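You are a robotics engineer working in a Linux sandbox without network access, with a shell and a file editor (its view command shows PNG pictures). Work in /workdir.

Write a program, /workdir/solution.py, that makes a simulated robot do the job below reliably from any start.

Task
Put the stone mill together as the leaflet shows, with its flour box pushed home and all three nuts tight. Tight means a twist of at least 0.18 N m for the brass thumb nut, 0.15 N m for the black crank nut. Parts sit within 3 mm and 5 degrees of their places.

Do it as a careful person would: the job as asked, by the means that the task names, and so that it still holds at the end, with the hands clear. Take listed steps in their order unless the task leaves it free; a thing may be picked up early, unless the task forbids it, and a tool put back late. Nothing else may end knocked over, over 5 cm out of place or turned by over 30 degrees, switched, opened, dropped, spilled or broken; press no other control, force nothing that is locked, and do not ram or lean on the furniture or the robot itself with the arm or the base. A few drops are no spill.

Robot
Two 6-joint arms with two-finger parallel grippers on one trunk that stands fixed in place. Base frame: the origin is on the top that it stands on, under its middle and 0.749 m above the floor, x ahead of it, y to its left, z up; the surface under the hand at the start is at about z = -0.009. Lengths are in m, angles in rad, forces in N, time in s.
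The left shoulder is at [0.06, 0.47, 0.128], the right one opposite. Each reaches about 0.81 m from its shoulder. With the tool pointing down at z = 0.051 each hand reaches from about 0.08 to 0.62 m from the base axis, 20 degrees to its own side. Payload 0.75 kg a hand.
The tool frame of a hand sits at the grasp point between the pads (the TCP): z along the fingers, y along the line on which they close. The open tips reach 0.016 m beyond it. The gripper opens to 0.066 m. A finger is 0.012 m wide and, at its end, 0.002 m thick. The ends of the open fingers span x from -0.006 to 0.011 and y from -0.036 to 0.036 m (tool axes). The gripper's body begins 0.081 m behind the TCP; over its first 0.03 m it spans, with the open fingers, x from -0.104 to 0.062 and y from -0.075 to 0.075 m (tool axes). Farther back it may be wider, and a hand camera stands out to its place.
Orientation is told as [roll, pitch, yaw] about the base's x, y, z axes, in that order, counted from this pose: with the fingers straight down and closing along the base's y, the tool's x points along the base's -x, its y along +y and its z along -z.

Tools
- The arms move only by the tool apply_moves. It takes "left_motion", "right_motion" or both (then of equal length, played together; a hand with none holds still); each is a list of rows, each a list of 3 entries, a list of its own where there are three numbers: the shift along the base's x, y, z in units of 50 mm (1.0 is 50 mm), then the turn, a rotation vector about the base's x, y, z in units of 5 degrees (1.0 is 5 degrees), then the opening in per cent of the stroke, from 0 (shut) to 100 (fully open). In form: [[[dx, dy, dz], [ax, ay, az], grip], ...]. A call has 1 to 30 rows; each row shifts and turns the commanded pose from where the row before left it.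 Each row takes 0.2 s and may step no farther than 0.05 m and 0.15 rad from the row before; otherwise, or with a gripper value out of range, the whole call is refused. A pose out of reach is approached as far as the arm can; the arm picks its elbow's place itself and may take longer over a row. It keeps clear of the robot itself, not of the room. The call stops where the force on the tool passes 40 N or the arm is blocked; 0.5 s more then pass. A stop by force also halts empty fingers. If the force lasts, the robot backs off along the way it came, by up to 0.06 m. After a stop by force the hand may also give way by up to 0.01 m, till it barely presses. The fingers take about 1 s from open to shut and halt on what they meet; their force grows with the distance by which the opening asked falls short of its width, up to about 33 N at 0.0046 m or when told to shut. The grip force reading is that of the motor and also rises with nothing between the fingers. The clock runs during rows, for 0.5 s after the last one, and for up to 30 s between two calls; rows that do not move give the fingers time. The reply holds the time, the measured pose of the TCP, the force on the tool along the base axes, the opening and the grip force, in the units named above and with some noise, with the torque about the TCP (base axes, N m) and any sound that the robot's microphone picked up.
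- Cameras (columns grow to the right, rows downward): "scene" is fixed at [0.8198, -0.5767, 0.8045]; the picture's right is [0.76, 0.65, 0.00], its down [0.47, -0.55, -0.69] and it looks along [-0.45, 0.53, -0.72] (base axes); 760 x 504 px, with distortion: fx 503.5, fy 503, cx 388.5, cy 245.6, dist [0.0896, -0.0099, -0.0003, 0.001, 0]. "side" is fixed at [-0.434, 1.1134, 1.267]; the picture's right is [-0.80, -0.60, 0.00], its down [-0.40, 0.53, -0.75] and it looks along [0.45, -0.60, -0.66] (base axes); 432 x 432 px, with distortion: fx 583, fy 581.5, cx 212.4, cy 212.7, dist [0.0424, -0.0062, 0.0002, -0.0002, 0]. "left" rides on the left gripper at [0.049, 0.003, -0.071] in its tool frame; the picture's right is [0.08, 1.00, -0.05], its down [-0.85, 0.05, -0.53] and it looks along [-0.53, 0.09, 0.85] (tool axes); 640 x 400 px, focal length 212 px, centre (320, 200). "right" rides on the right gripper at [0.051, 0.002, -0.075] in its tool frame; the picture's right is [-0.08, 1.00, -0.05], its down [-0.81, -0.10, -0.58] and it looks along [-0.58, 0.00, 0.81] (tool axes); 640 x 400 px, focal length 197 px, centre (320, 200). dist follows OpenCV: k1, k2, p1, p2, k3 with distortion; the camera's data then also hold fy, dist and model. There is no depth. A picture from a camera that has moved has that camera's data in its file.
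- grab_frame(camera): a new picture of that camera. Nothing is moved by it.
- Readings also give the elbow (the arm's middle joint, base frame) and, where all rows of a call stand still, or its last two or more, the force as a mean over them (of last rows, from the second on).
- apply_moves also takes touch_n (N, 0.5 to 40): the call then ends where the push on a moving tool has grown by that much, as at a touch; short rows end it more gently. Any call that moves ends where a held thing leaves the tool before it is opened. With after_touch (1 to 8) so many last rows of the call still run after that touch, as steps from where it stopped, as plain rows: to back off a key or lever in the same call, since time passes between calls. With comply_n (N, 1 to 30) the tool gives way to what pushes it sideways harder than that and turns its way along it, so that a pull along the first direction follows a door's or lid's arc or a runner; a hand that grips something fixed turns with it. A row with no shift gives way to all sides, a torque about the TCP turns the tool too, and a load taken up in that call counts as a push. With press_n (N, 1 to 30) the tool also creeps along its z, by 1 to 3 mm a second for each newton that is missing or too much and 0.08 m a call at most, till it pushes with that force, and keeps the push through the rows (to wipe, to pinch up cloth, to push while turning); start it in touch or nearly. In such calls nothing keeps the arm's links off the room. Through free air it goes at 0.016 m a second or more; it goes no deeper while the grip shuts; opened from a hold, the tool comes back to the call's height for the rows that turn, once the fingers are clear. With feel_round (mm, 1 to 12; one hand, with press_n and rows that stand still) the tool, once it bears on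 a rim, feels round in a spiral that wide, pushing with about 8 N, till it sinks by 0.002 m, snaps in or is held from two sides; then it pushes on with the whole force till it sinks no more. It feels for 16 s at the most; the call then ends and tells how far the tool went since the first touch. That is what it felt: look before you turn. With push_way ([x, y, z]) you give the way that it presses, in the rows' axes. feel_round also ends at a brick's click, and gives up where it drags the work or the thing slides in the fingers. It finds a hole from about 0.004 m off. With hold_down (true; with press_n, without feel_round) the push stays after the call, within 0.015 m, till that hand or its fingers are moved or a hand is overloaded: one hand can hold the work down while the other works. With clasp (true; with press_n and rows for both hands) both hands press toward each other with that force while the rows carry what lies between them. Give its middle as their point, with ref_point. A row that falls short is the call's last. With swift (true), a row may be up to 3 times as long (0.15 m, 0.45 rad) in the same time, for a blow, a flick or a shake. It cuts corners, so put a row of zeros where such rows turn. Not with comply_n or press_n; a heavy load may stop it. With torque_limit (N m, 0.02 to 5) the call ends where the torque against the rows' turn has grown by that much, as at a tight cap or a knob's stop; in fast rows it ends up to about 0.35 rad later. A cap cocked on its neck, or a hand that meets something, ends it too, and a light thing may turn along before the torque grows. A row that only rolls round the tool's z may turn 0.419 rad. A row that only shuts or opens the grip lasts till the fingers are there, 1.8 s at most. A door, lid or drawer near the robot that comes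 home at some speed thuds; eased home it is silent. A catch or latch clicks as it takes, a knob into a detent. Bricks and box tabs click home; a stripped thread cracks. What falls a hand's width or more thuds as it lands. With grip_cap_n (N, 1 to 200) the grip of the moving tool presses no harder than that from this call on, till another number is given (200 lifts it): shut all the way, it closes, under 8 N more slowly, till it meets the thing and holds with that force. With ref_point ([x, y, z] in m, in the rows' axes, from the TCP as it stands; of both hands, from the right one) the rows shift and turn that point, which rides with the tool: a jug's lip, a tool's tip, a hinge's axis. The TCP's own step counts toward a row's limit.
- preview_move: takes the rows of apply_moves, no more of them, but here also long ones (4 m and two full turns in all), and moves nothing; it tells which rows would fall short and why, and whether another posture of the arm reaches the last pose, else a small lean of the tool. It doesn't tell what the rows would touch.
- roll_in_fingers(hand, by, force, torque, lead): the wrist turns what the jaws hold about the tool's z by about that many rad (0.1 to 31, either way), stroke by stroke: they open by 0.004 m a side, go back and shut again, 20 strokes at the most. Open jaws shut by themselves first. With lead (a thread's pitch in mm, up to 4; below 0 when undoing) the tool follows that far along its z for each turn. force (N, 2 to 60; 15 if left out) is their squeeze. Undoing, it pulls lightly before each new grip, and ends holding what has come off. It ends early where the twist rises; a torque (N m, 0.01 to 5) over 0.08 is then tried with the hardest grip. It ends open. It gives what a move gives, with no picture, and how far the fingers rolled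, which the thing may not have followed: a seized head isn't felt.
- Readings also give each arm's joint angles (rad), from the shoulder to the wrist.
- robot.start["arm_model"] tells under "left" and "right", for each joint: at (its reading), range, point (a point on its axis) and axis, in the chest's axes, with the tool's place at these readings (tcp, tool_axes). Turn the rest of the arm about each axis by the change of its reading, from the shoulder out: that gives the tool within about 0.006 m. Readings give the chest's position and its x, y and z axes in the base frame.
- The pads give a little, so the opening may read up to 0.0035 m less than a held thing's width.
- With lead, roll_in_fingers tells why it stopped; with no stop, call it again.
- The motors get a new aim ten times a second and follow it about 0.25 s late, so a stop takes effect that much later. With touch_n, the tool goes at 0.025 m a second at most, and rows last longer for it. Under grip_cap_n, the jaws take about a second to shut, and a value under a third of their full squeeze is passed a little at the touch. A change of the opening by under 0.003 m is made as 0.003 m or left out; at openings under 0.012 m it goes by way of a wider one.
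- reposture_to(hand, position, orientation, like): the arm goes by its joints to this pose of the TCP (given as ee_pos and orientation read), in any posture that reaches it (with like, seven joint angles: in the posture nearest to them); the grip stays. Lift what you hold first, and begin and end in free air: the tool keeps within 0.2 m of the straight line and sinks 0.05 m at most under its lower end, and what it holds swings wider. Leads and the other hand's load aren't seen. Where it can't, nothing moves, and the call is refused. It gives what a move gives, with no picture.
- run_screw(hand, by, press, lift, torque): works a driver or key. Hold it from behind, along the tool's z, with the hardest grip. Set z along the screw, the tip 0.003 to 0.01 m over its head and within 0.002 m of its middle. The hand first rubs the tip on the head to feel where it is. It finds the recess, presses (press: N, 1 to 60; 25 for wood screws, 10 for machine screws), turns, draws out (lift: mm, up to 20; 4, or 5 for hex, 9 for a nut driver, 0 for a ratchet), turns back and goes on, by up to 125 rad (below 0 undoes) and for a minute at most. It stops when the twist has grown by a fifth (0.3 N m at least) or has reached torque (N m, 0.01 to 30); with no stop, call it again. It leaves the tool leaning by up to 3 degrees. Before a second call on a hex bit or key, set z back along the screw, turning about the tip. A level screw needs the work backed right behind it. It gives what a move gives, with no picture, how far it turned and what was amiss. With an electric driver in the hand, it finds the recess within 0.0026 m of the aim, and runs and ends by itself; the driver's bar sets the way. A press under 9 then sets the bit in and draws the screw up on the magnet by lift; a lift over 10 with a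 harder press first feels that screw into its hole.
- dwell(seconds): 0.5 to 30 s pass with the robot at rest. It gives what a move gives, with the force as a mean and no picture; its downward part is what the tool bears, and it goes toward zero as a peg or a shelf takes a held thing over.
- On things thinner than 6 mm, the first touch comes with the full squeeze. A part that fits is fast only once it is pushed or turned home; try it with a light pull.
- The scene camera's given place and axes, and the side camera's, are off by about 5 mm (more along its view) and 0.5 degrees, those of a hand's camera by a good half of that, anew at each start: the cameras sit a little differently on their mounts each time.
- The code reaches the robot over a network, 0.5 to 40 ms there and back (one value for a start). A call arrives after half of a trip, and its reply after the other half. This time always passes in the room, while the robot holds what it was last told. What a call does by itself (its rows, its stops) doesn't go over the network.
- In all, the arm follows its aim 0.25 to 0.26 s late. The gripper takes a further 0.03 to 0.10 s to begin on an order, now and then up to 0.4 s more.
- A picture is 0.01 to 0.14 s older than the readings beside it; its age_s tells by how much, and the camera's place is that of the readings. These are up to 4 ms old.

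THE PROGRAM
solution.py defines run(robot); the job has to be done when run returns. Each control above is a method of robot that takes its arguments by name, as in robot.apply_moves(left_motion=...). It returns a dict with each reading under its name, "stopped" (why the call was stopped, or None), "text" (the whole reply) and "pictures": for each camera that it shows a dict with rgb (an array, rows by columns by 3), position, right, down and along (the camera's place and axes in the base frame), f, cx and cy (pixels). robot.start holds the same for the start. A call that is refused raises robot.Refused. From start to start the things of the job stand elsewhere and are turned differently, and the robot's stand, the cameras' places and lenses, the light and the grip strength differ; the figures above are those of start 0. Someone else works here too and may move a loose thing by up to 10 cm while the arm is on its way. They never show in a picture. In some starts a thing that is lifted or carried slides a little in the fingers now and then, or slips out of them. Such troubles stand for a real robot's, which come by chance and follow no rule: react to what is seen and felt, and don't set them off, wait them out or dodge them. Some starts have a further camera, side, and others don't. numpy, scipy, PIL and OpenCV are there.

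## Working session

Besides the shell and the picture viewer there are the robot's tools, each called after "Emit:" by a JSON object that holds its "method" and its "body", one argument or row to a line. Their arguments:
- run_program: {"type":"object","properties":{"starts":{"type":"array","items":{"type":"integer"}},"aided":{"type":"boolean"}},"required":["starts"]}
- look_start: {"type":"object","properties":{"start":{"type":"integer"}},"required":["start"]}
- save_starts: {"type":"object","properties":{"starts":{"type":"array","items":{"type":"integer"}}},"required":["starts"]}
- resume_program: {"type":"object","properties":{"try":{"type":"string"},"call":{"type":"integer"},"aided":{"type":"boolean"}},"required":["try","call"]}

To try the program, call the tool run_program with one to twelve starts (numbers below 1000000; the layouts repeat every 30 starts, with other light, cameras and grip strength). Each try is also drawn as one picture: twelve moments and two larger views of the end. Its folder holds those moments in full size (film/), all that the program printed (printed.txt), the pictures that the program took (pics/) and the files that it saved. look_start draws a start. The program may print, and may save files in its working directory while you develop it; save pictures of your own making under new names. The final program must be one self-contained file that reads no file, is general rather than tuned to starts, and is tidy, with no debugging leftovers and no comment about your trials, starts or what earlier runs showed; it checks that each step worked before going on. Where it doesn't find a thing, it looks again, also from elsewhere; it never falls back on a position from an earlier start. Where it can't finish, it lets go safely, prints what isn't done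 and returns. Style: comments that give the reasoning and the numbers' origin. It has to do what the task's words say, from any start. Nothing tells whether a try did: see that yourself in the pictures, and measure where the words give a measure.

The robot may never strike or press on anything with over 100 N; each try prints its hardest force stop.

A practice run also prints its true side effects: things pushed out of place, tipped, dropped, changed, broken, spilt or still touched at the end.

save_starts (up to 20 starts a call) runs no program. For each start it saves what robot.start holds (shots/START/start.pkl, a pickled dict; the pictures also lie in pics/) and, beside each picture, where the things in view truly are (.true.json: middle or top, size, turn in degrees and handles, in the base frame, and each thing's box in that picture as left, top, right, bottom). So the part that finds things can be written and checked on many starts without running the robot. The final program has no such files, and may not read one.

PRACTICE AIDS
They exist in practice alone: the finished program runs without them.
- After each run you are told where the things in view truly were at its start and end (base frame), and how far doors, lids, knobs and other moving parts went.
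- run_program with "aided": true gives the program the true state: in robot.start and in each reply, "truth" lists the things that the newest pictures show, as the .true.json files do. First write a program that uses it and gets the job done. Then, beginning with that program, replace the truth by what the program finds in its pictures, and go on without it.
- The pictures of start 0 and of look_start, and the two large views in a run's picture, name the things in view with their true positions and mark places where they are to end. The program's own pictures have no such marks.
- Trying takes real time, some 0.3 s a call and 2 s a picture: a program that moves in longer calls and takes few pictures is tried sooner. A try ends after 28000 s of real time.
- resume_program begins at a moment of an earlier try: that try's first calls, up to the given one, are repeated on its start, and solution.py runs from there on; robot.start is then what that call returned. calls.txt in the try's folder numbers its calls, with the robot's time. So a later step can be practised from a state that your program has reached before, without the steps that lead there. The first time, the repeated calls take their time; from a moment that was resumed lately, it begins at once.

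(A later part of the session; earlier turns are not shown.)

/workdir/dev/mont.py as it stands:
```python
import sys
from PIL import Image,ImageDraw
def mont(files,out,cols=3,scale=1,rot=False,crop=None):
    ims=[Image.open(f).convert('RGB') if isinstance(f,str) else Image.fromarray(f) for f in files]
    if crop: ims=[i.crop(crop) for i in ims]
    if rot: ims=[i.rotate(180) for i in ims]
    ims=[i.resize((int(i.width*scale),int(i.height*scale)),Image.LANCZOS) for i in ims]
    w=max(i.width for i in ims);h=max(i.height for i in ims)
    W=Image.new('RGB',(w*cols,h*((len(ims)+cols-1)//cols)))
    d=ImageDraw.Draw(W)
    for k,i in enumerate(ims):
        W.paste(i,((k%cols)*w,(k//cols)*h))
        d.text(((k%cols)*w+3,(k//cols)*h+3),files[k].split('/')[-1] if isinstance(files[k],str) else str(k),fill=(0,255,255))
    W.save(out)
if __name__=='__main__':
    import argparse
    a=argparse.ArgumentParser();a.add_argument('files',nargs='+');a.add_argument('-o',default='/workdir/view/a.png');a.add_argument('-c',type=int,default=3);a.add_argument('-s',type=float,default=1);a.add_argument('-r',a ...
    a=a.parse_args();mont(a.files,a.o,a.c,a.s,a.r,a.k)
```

View /workdir/view/a.png

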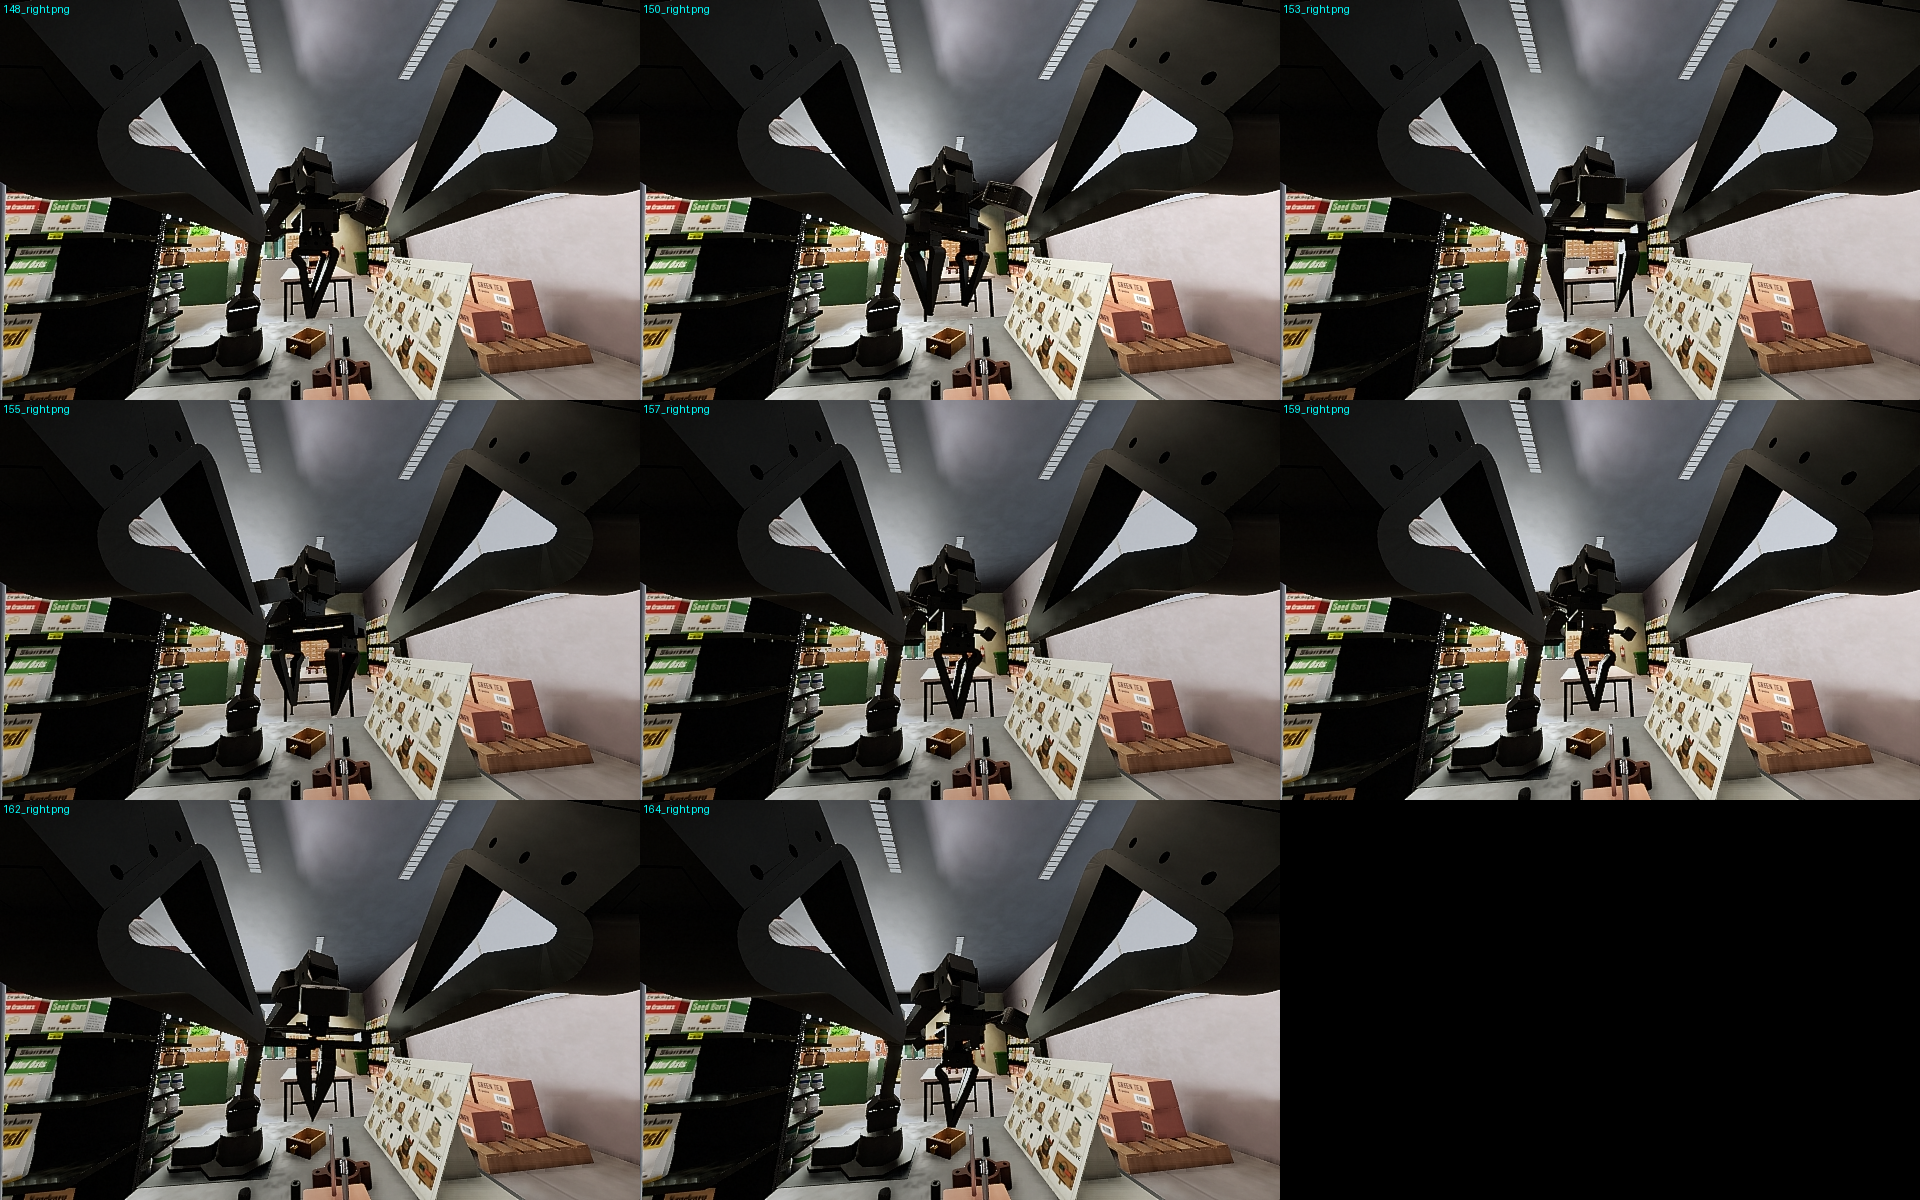

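Emit:
{"method": "run_program", "body": {
  "starts": [0]
}}

```text
start 0: the program ran to its end; ended at 176 s after 124 calls; force stops 0; side effects: none; picture: runs/007_start0/film.png
truly, at the start (base frame, m): flour box middle [0.604, 0.006, 0.011], turned -133.0 degrees; brass bush middle [0.44, -0.2, 0.003], turned 37.0 degrees; grey bed stone middle [0.32, -0.365, -0.001], turned 54.0 degrees; steel spindle middle [0.475, -0.097, 0.072], turned -111.0 degrees; beige runner stone middle [0.11, -0.035, 0.001], turned 163.0 degrees; stone casing middle [0.222, 0.402, 0.014], turned 19.0 degrees; wooden hopper middle [0.337, -0.079, 0.013], turned -36.0 degrees; black pillar middle [0.466, 0.071, 0.014], turned 143.0 degrees; black pillar middle [0.232, 0.197, 0.014], turned 14.0 degrees; green bridge middle [0.319, -0.226, -0.004], turned 154.0 degrees; orange crank middle [0.531, -0.348, 0.018], turned 5.0 degrees; brass thumb nut middle [0.128, -0.279, -0.001], turned -39.0 degrees; brass thumb nut middle [0.268, 0.054, -0.001], turned -40.0 degrees; black crank nut middle [0.311, 0.251, 0.0], turned 162.0 degrees; spindle block middle [0.475, -0.097, 0.004], turned -75.0 degrees
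truly, at the end (base frame, m): flour box middle [0.604, 0.006, 0.011], turned -133.0 degrees; brass bush middle [0.44, -0.2, 0.003], turned 37.0 degrees; grey bed stone middle [0.32, -0.365, -0.001], turned 54.0 degrees; steel spindle middle [0.475, -0.097, 0.072], turned -111.0 degrees; beige runner stone middle [0.11, -0.035, 0.001], turned 163.0 degrees; stone casing middle [0.222, 0.402, 0.014], turned 19.0 degrees; wooden hopper middle [0.337, -0.079, 0.013], turned -36.0 degrees; black pillar middle [0.466, 0.071, 0.014], turned 143.0 degrees; black pillar middle [0.232, 0.197, 0.014], turned 14.0 degrees; green bridge middle [0.319, -0.226, -0.004], turned 154.0 degrees; orange crank middle [0.531, -0.348, 0.018], turned 5.0 degrees; brass thumb nut middle [0.128, -0.279, -0.001], turned -39.0 degrees; brass thumb nut middle [0.268, 0.054, -0.001], turned -40.0 degrees; black crank nut middle [0.311, 0.251, 0.0], turned 162.0 degrees; spindle block middle [0.475, -0.097, 0.004], turned -75.0 degrees
```

```bash
cd /workdir; cat runs/007_start0/out.txt | cut -c1-600 | grep -v "^right_\|^chest"
```

```text
GO [ 0.25 -0.45  0.3 ] err [3.6 2.1 5.2] [0.4  0.12 0.17] None [7.9, 2.5, 6.6] [0.106, -0.503, 0.0, 1.785, 0.007, 1.861, 0.103]
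GO [0.35 0.1  0.24] err [ 0.  -3.4 -8.8] [ 0.94  1.6  -0.19] None [11.7, -15.6, 6.5] [0.93, 0.119, 0.0, 1.466, -0.052, 1.155, 0.154]
# dwell t 22.3
#    0.5    0.5    0.5    0.5    0.5    0.5    0.5    0.5    0.5    0.5    0.5    0.5
#   -2.9   -2.9   -2.9   -2.9   -2.9   -2.9   -2.9   -2.9   -2.9   -2.9   -2.9   -2.9
#   -9.8   -9.8   -9.8   -9.8   -9.8   -9.8   -9.8   -9.8   -9.8   -9.8   -9.8   -9.8
#   -4.6   -4.6   -4.6   -4.6   -4.6   -4.6   -4.6   -4.6   -4.6   -4.6   -4.6   -4.6
#   19.6   19.6   19.6   19.6   19.6   19.6   19.6   19.6   19.6   19.6   19.6   19.6
#  -12.7  -12.7  -12.7  -12.7  -12.7  -12.7  -12.7  -12.7  -12.7  -12.7  -12.7  -12.7
# []
# zero1 t 31.0
#    0.5    0.5    0.5    0.5    0.5    0.5    0.5    0.5    0.5    0.5    0.5    0.5
#   -2.9   -2.9   -2.9   -2.9   -2.9   -2.9   -2.9   -2.9   -2.9   -2.9   -2.9   -2.9
#   -9.9   -9.9   -9.9   -9.9   -9.9   -9.9   -9.9   -9.9   -9.9   -9.9   -9.9   -9.9
#   -4.6   -4.6   -4.6   -4.6   -4.6   -4.6   -4.6   -4.6   -4.6   -4.6   -4.6   -4.6
#   19.6   19.6   19.6   19.6   19.6   19.6   19.6   19.6   19.6   19.6   19.6   19.6
#  -12.7  -12.7  -12.7  -12.7  -12.7  -12.7  -12.7  -12.7  -12.7  -12.7  -12.7  -12.7
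# []
# zero8 t 56.5
#    0.5    0.5    0.5    0.5    0.5    0.5    0.5    0.5    0.5    0.5    0.5    0.5
#   -2.9   -2.9   -2.9   -2.9   -2.9   -2.9   -2.9   -2.9   -2.9   -2.8   -2.8   -2.8
#   -9.9   -9.9   -9.9   -9.9   -9.9   -9.9   -9.9   -9.9   -9.9   -9.9   -9.9   -9.9
#   -4.6   -4.6   -4.6   -4.6   -4.6   -4.6   -4.6   -4.6   -4.6   -4.7   -4.7   -4.7
#   19.6   19.6   19.6   19.6   19.6   19.6   19.6   19.6   19.6   19.6   19.6   19.6
#  -12.7  -12.7  -12.7  -12.7  -12.7  -12.7  -12.7  -12.7  -12.7  -12.9  -12.9  -12.9
# []
# other t 65.3
#    0.5    0.5    0.5    0.5    0.5    0.5    0.5    0.5    0.5    0.5    0.5    0.5
#   -2.8   -2.8   -2.8   -2.8   -2.8   -2.8   -2.8   -2.8   -2.8   -2.8   -2.8   -2.8
#   -9.9   -9.9   -9.9   -9.9   -9.9   -9.9   -9.9   -9.9   -9.9   -9.9   -9.9   -9.9
#   -4.7   -4.7   -4.7   -4.7   -4.7   -4.7   -4.7   -4.7   -4.7   -4.7   -4.7   -4.7
#   19.6   19.6   19.6   19.6   19.6   19.6   19.6   19.6   19.6   19.6   19.6   19.6
#  -12.9  -12.9  -12.9  -12.9  -12.9  -12.9  -12.9  -12.9  -12.9  -12.9  -12.9  -12.9
# ["right joints allow a turn about the tool's z of: [2.967, -3.142]"]
# updown t 86.0
#    1.0    0.7    0.8    1.0    1.3    0.8    1.1   -0.1    0.2   -0.1    0.0    0.4
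#   -0.7   -0.6   -0.8   -0.6   -1.2   -0.9   -1.4    0.9   -0.2   -0.2    0.5    0.0
#   -8.4   -8.8   -6.2   -6.9   -4.6   -6.9   -6.4   -6.6   -5.4   -5.7   -6.6   -5.4
#   -9.4   -8.9   -8.7   -9.3   -8.7   -8.9   -8.6   -9.0   -9.0   -8.6   -8.5   -8.9
#   22.6   22.2   22.1   22.0   21.2   22.9   22.3   21.1   23.4   23.7   20.7   21.6
#  -20.3  -17.8  -19.8  -20.1  -16.8  -20.2  -19.7  -19.5  -17.8  -20.3  -18.9  -17.9
# []
# updown+2 t 113.9
#   -1.0   -0.3   -0.5    0.0    0.4    0.7    0.8    0.3    0.6    0.4    0.4    0.0
#   -0.7   -1.5   -0.4   -0.7   -0.2    0.4    0.0   -0.1    0.3    0.6    0.6   -0.8
#   -5.2   -3.5   -6.3   -3.0   -5.9   -4.6   -4.5   -4.9   -6.6   -6.4   -6.7   -4.1
#   -4.7   -5.3   -7.0   -7.7   -9.0  -10.5  -10.2   -9.0   -9.9  -10.1  -10.5   -7.3
#   19.2   20.4   21.9   22.7   22.5   23.2   23.4   22.8   22.3   22.7   23.7   22.0
#  -11.3  -16.3  -18.0  -21.3  -20.2  -22.0  -18.2  -18.6  -19.0  -19.3  -21.9  -19.6
# []
# touch t 149.1
#    0.0   -0.9   -0.2    0.2    0.7    0.4    0.8    0.5    0.3    0.1    0.0   -0.5
#   -1.1   -0.2    0.4    0.1   -0.1    0.1   -0.3   -0.1   -0.5    0.2    0.0   -0.8
#   -3.4   -5.7   -5.9   -4.1   -4.1   -5.5   -5.4   -4.3   -4.0   -4.1   -4.0   -3.9
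#   -7.6   -6.5   -8.9   -9.2   -9.6   -9.2   -9.6   -9.3   -8.7   -9.0   -8.1   -7.2
#   23.7   21.9   22.9   23.0   22.6   22.0   22.7   22.6   23.3   22.6   21.3   23.8
#  -19.7  -17.7  -20.2  -20.8  -21.0  -18.4  -19.1  -18.9  -18.7  -20.4  -17.3  -19.3
# []
# comply t 157.8
#   -0.5   -0.5   -0.5   -0.5   -0.5   -0.5   -0.5   -0.5   -0.5   -0.5   -0.5   -0.5
#   -0.8   -0.8   -0.8   -0.8   -0.8   -0.8   -0.8   -0.8   -0.8   -0.8   -0.7   -0.7
#   -4.1   -4.1   -4.1   -4.1   -4.1   -4.1   -4.1   -4.1   -4.1   -4.1   -4.1   -4.1
#   -7.2   -7.2   -7.2   -7.2   -7.2   -7.2   -7.2   -7.2   -7.2   -7.2   -7.4   -7.4
#   24.0   24.0   24.0   24.0   24.0   24.0   24.0   24.0   24.0   24.0   24.1   24.1
#  -19.4  -19.4  -19.4  -19.4  -19.4  -19.4  -19.4  -19.4  -19.4  -19.4  -19.6  -19.6
# []
# swift t 166.5
#   -0.5   -0.5   -0.5   -0.5   -0.5   -0.5   -0.5   -0.5   -0.5   -0.5   -0.5   -0.5
#   -0.7   -0.7   -0.7   -0.7   -0.7   -0.7   -0.7   -0.7   -0.7   -0.7   -0.7   -0.7
#   -4.1   -4.1   -4.1   -4.1   -4.1   -4.1   -4.1   -4.1   -4.1   -4.1   -4.1   -4.1
#   -7.4   -7.4   -7.4   -7.4   -7.4   -7.4   -7.4   -7.4   -7.4   -7.4   -7.4   -7.4
#   24.1   24.1   24.1   24.1   24.1   24.1   24.1   24.1   24.1   24.1   24.1   24.1
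#  -19.6  -19.6  -19.6  -19.6  -19.6  -19.6  -19.6  -19.6  -19.6  -19.6  -19.6  -19.6
# []
# repost t 175.2
#    1.3    1.3    1.3    1.3    1.3    1.3    1.3    1.3    1.3    1.3    1.3    1.3
#   -0.2   -0.2   -0.2   -0.2   -0.2   -0.2   -0.2   -0.2   -0.2   -0.2   -0.2   -0.2
#   -7.1   -7.1   -7.1   -7.1   -7.1   -7.1   -7.1   -7.1   -7.1   -7.1   -7.1   -7.1
#   -4.8   -2.9   -2.9   -2.9   -2.9   -2.9   -2.9   -2.9   -2.9   -2.9   -2.9   -2.9
#    7.6    2.4    2.4    2.4    2.4    2.4    2.4    2.4    2.4    2.4    2.4    2.4
#   -7.3   -4.2   -4.2   -4.2   -4.2   -4.2   -4.2   -4.2   -4.2   -4.2   -4.2   -4.2
# []
# {'stopped': None, 'text': 'left hand would fall short: row 1 (row 1: the arm is stretched; short by 0.049 m and 0.0 rad; no clear posture reaches the last pose from here; it does with the tool turned by [-0.017, -0.506, 0.157] rad about the base axes)', 'left hand would fall short': 'row 1 (row 1: the arm is stretched; short by 0.049 m and 0.0 rad; no clear posture reaches the last pose from here; it does with the tool turned by [-0.017, -0.506, 0.157] rad about the base axes)', 'pictures': {}}
t: 176.4
left_ee_pos: [0.3512, -0.0468, 0.2282]
left_orientation: [0.003, -0.415, -0.791]
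left_wrist_force: [-12.4, 24.0, -11.9]
left_ft_torque: [-0.19, -0.03, -0.06]
left_grip_width: 0.0661
left_finger_force: 0.1
left_joint angles: [1.1, 0.639, 0.0, 0.67, -0.127, 1.44, 0.302]
left_elbow: [0.1629, 0.2679, 0.3329]
left joints allow a turn about the tool's z of: [3.316, -2.618]
dict_keys(['stopped', 'text', 't', 'left_ee_pos', 'left_orientation', 'left_wrist_force', 'left_ft_torque', 'left_grip_width', 'left_finger_force', 'left_joint angles', 'left_elbow', 'right_ee_pos', 'right_orientation', 'right_wrist_force', 'right_ft_torque', 'right_grip_width', 'right_finger_force', 'right_joint angles', 'right_elbow', "left joints allow a turn about the tool's z of", 'chest position', 'chest axes', 'pictures'])
```

```bash
cd /workdir; python3 - <<'E'
import sys;sys.path.insert(0,'dev')
import pickle,numpy as np
from mont import mont
L=pickle.load(open('runs/006_start4/log.pkl','rb'))
print([ (i,l[0]) for i,l in enumerate(L)][20:52:4])
mont([L[i][1]['rgb'] for i in (1,23,25,38)],'view/a.png',2,3,True,(170,0,470,260))
E
```

```text
[(20, 'left'), (24, 'left'), (28, 'left'), (32, 'left'), (36, 'right'), (40, 'right'), (44, 'right'), (48, 'right')]
```

View /workdir/view/a.png

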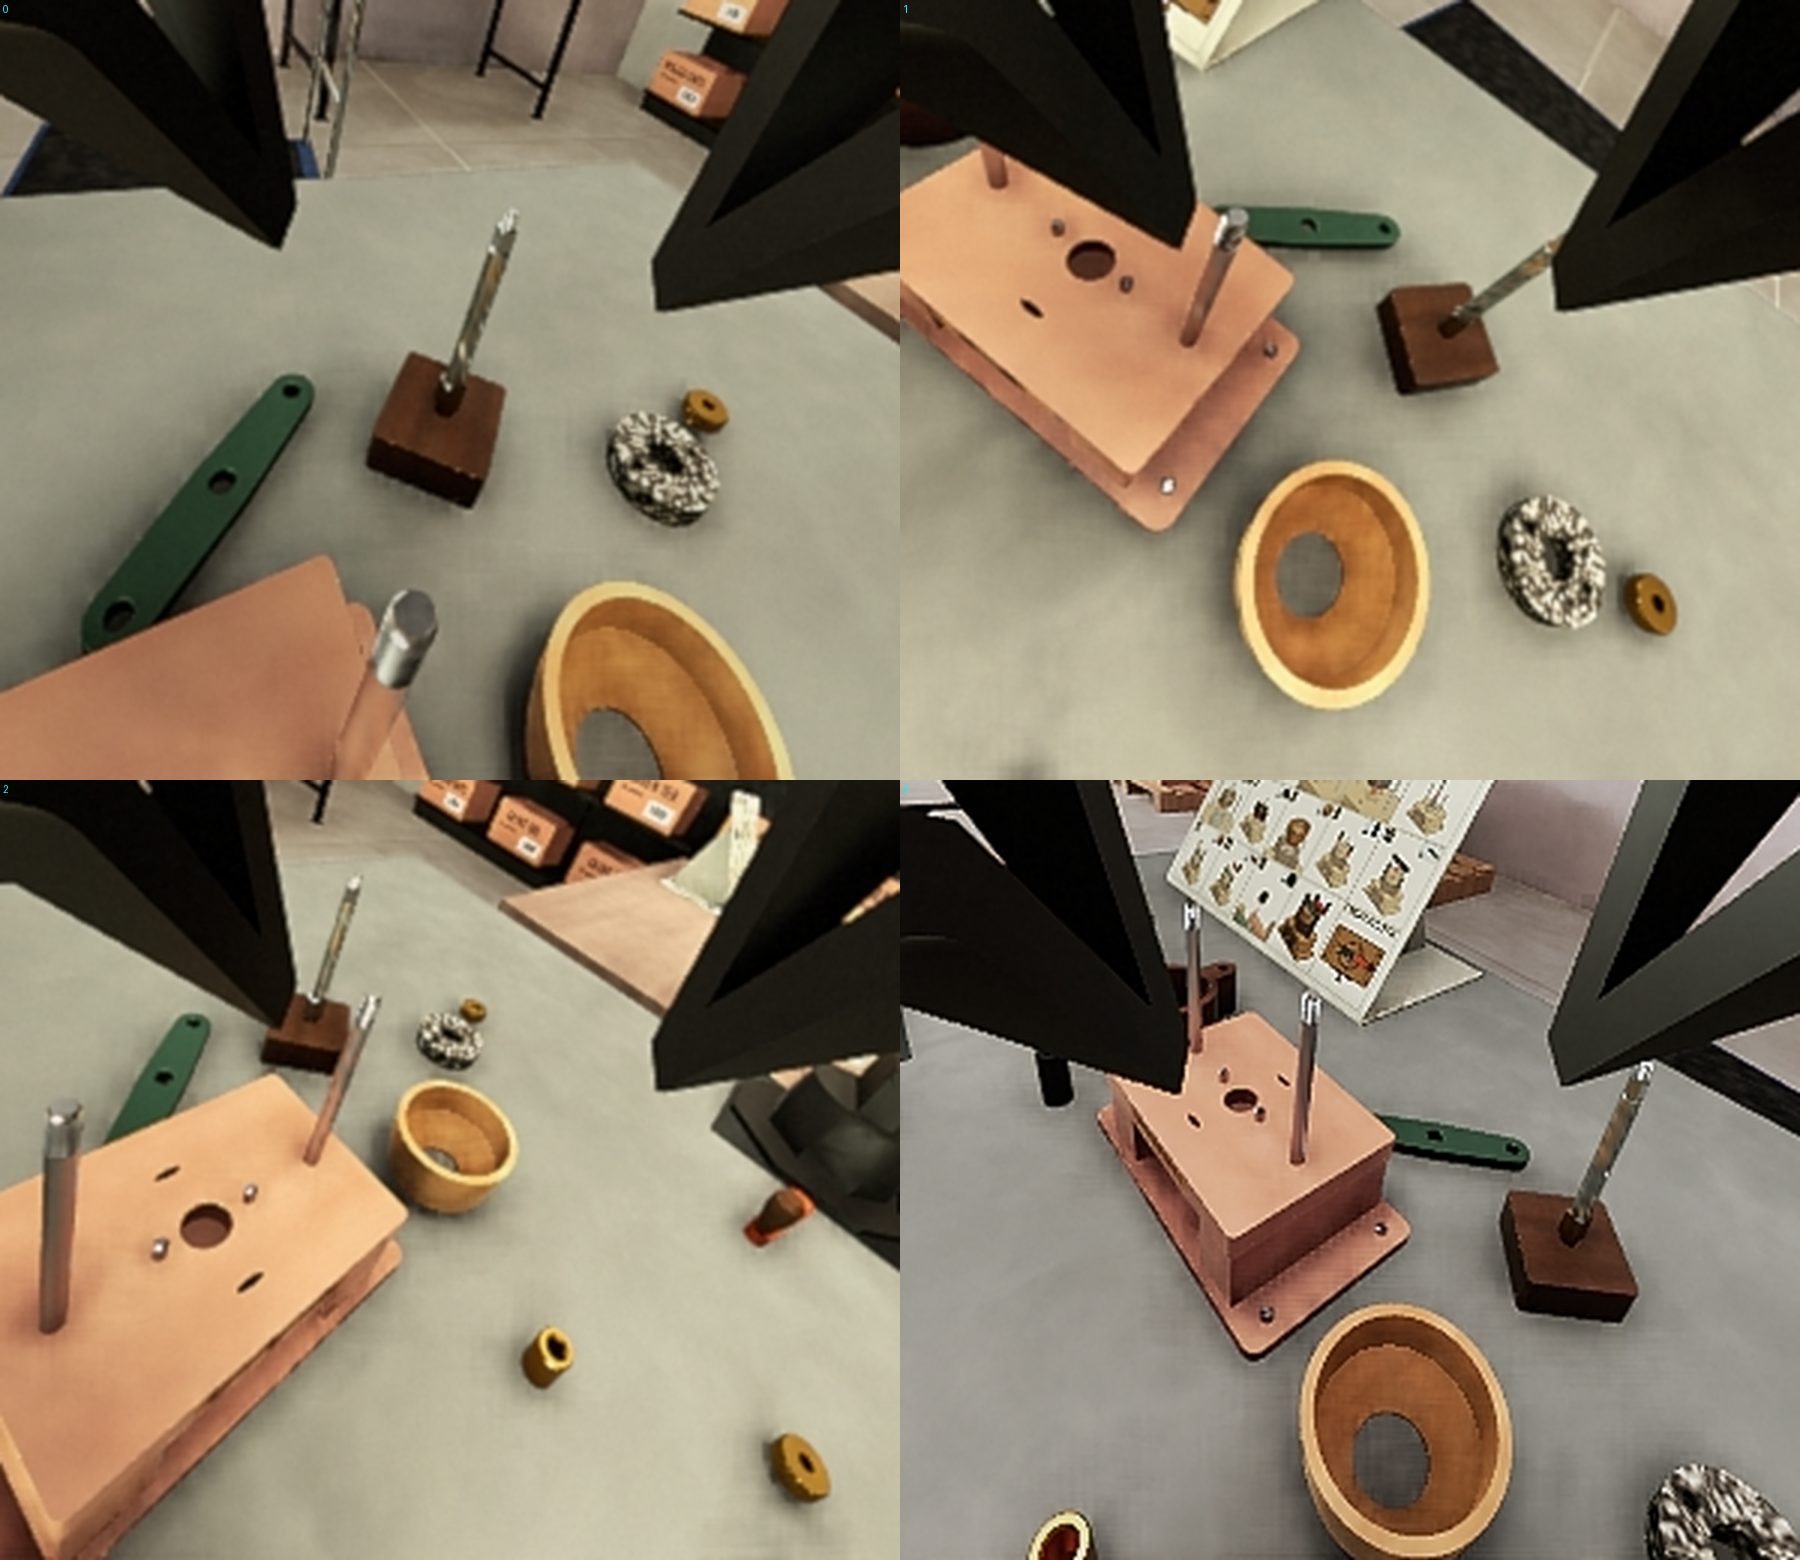

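```bash
cd /workdir; cat > dev/truth.py <<'E'
import json,glob,numpy as np
def things(s):
    th={}
    for f in glob.glob(f'/workdir/shots/{s}/pics/*.true.json'):
        for t in json.load(open(f))['things']:
            th[(t['name'],tuple(t['centre']))]=t
    return list(th.values())
def scale(T):
    g=lambda n:[t for t in T if t['name']==n][0]['size']
    return (g('steel spindle')[2]+g('stone casing')[0]+g('green bridge')[0]+g('flour box')[1])/(0.153+0.140+0.140+0.126)
E
python3 - <<'E'
import sys;sys.path.insert(0,'dev')
from truth import *
np.set_printoptions(precision=2,suppress=True,linewidth=200)
D={};S=[]
for s in range(30):
    T=things(s);k=scale(T);S.append(k)
    for t in T: D.setdefault(t['name'],[]).append(np.array(t['size'])/k*1000)
print(np.array(S).round(3).tolist())
print([things(s)[0]['foot_top_z'][0] for s in range(30)])
for n,v in D.items(): print(n,np.mean(v,0),np.std(v,0))
print([round((([t for t in things(s) if t['name']=='steel spindle'][0]['foot_top_z'][0])-things(s)[0]['foot_top_z'][0])*1000) for s in range(30)])
E
```

```text
[1.0, 0.952, 0.939, 0.921, 1.021, 0.936, 1.016, 0.909, 0.921, 0.909, 0.898, 1.007, 0.977, 0.945, 1.016, 0.98, 0.925, 0.936, 0.95, 0.952, 0.921, 0.987, 1.007, 0.936, 0.936, 0.916, 1.0, 0.993, 0.898, 0.928]
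[-0.009, -0.007, -0.004, -0.006, -0.001, -0.006, -0.009, -0.009, -0.007, -0.001, -0.008, -0.005, -0.005, 0.0, -0.009, -0.007, -0.008, -0.006, -0.005, 0.0, -0.009, -0.005, -0.008, -0.006, -0.007, 0.0, -0.005, -0.004, -0.009, -0.001]
flour box [ 96.88 126.16  41.22] [0.36 0.26 0.33]
brass bush [20.61 20.61 24.8 ] [0.31 0.31 0.3 ]
grey bed stone [59.8  59.8  16.45] [0.28 0.28 0.33]
steel spindle [ 10.79  10.79 153.01] [0.24 0.24 0.29]
beige runner stone [59.8  59.8  19.63] [0.28 0.28 0.31]
stone casing [139.92  81.62  45.3 ] [0.2  0.31 0.3 ]
wooden hopper [86.55 86.55 44.25] [0.38 0.38 0.3 ]
black pillar [20.61 20.61 45.3 ] [0.31 0.31 0.3 ]
green bridge [139.92  28.75  10.23] [0.2  0.31 0.37]
orange crank [104.95  24.8   53.54] [0.39 0.3  0.3 ]
brass thumb nut [27.49 27.49 15.4 ] [0.28 0.28 0.33]
black crank nut [26.44 26.44 19.07] [0.28 0.28 0.29]
spindle block [61.9  61.9  26.77] [0.28 0.28 0.29]
leaflet [437.78 200.83 276.44] [25.36 11.63 16.  ]
[4, 4, 4, 4, 4, 4, 4, 4, 4, 4, 4, 4, 4, 4, 4, 4, 4, 4, 3, 4, 4, 4, 4, 4, 3, 3, 4, 4, 3, 4]
```

Emit:
{"method": "save_starts", "body": {
  "starts": [30,31,47,50,60,90,1000,123456]
}}

```text
shots/30: start.pkl, pics/000_scene.true.json, pics/000_right.true.json, pics/000_left.true.json, pics/000_side.true.json
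shots/31: start.pkl, pics/000_scene.true.json, pics/000_right.true.json, pics/000_left.true.json, pics/000_side.true.json
shots/47: start.pkl, pics/000_scene.true.json, pics/000_right.true.json, pics/000_left.true.json, pics/000_side.true.json
shots/50: start.pkl, pics/000_scene.true.json, pics/000_right.true.json, pics/000_left.true.json, pics/000_side.true.json
shots/60: start.pkl, pics/000_scene.true.json, pics/000_right.true.json, pics/000_left.true.json, pics/000_side.true.json
shots/90: start.pkl, pics/000_scene.true.json, pics/000_right.true.json, pics/000_left.true.json, pics/000_side.true.json
shots/1000: start.pkl, pics/000_scene.true.json, pics/000_right.true.json, pics/000_left.true.json, pics/000_side.true.json
shots/123456: start.pkl, pics/000_scene.true.json, pics/000_right.true.json, pics/000_left.true.json, pics/000_side.true.json
```

```bash
cd /workdir; python3 - <<'E'
import sys;sys.path.insert(0,'dev')
from truth import *
import pickle
for s in (0,30,60,90,1,31,17,47,20,50,10,1000,6,123456):
    T=things(s);d=pickle.load(open(f'shots/{s}/start.pkl','rb'));P=d['pictures']
    g=lambda n:[(t['centre'],t['yaw']) for t in T if t['name']==n][0]
    print(s,round(scale(T),3),g('flour box'),g('brass bush'),max(t['tilt'] for t in T),P['scene']['position'],P['left']['f'],'side' in P)
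E
```

```text
0 1.0 ([0.604, 0.006, 0.011], -133.0) ([0.44, -0.2, 0.003], 37.0) 0 [ 0.8198 -0.5767  0.8045] 211.9 True
30 1.0 ([0.604, 0.006, 0.011], -133.0) ([0.44, -0.2, 0.003], 37.0) 0 [ 0.5793 -0.7795  0.6834] 191.0 True
60 1.0 ([0.604, 0.006, 0.011], -133.0) ([0.44, -0.2, 0.003], 37.0) 0 [1.02   0.3058 0.8638] 179.9 True
90 1.0 ([0.604, 0.006, 0.011], -133.0) ([0.44, -0.2, 0.003], 37.0) 0 [0.5914 0.7797 0.773 ] 190.1 True
1 0.952 ([0.409, 0.12, 0.013], 83.0) ([0.217, -0.004, 0.005], 60.0) 0 [-0.2863  0.8808  1.0954] 217.9 True
31 0.952 ([0.409, 0.12, 0.013], 83.0) ([0.217, -0.004, 0.005], 60.0) 0 [-0.0958  0.6545  0.8996] 213.3 True
17 0.936 ([0.022, -0.231, 0.014], 49.0) ([0.356, 0.118, 0.006], 159.0) 0 [-0.5343  0.0845  0.7437] 193.5 True
47 0.936 ([0.022, -0.231, 0.014], 49.0) ([0.356, 0.118, 0.006], 159.0) 0 [0.5115 0.763  0.85  ] 200.0 True
20 0.921 ([0.073, -0.258, 0.01], -71.0) ([0.662, 0.143, 0.003], -19.0) 0 [0.9174 0.2382 1.0688] 204.4 True
50 0.921 ([0.073, -0.258, 0.01], -71.0) ([0.662, 0.143, 0.003], -19.0) 0 [1.4654 0.3169 1.0034] 203.2 True
10 0.898 ([0.193, 0.32, 0.011], 87.0) ([0.238, -0.206, 0.003], 64.0) 0 [0.9821 0.5842 0.6809] 204.8 True
1000 0.898 ([0.193, 0.32, 0.011], 87.0) ([0.238, -0.206, 0.003], 64.0) 0 [0.7249 0.6507 0.8682] 189.8 True
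6 1.016 ([0.363, 0.444, 0.012], 163.0) ([0.576, -0.166, 0.004], -132.0) 0 [ 1.0537 -0.3285  1.2693] 188.7 True
123456 1.016 ([0.363, 0.444, 0.012], 163.0) ([0.576, -0.166, 0.004], -132.0) 0 [0.7801 0.6169 0.9246] 183.5 True
```

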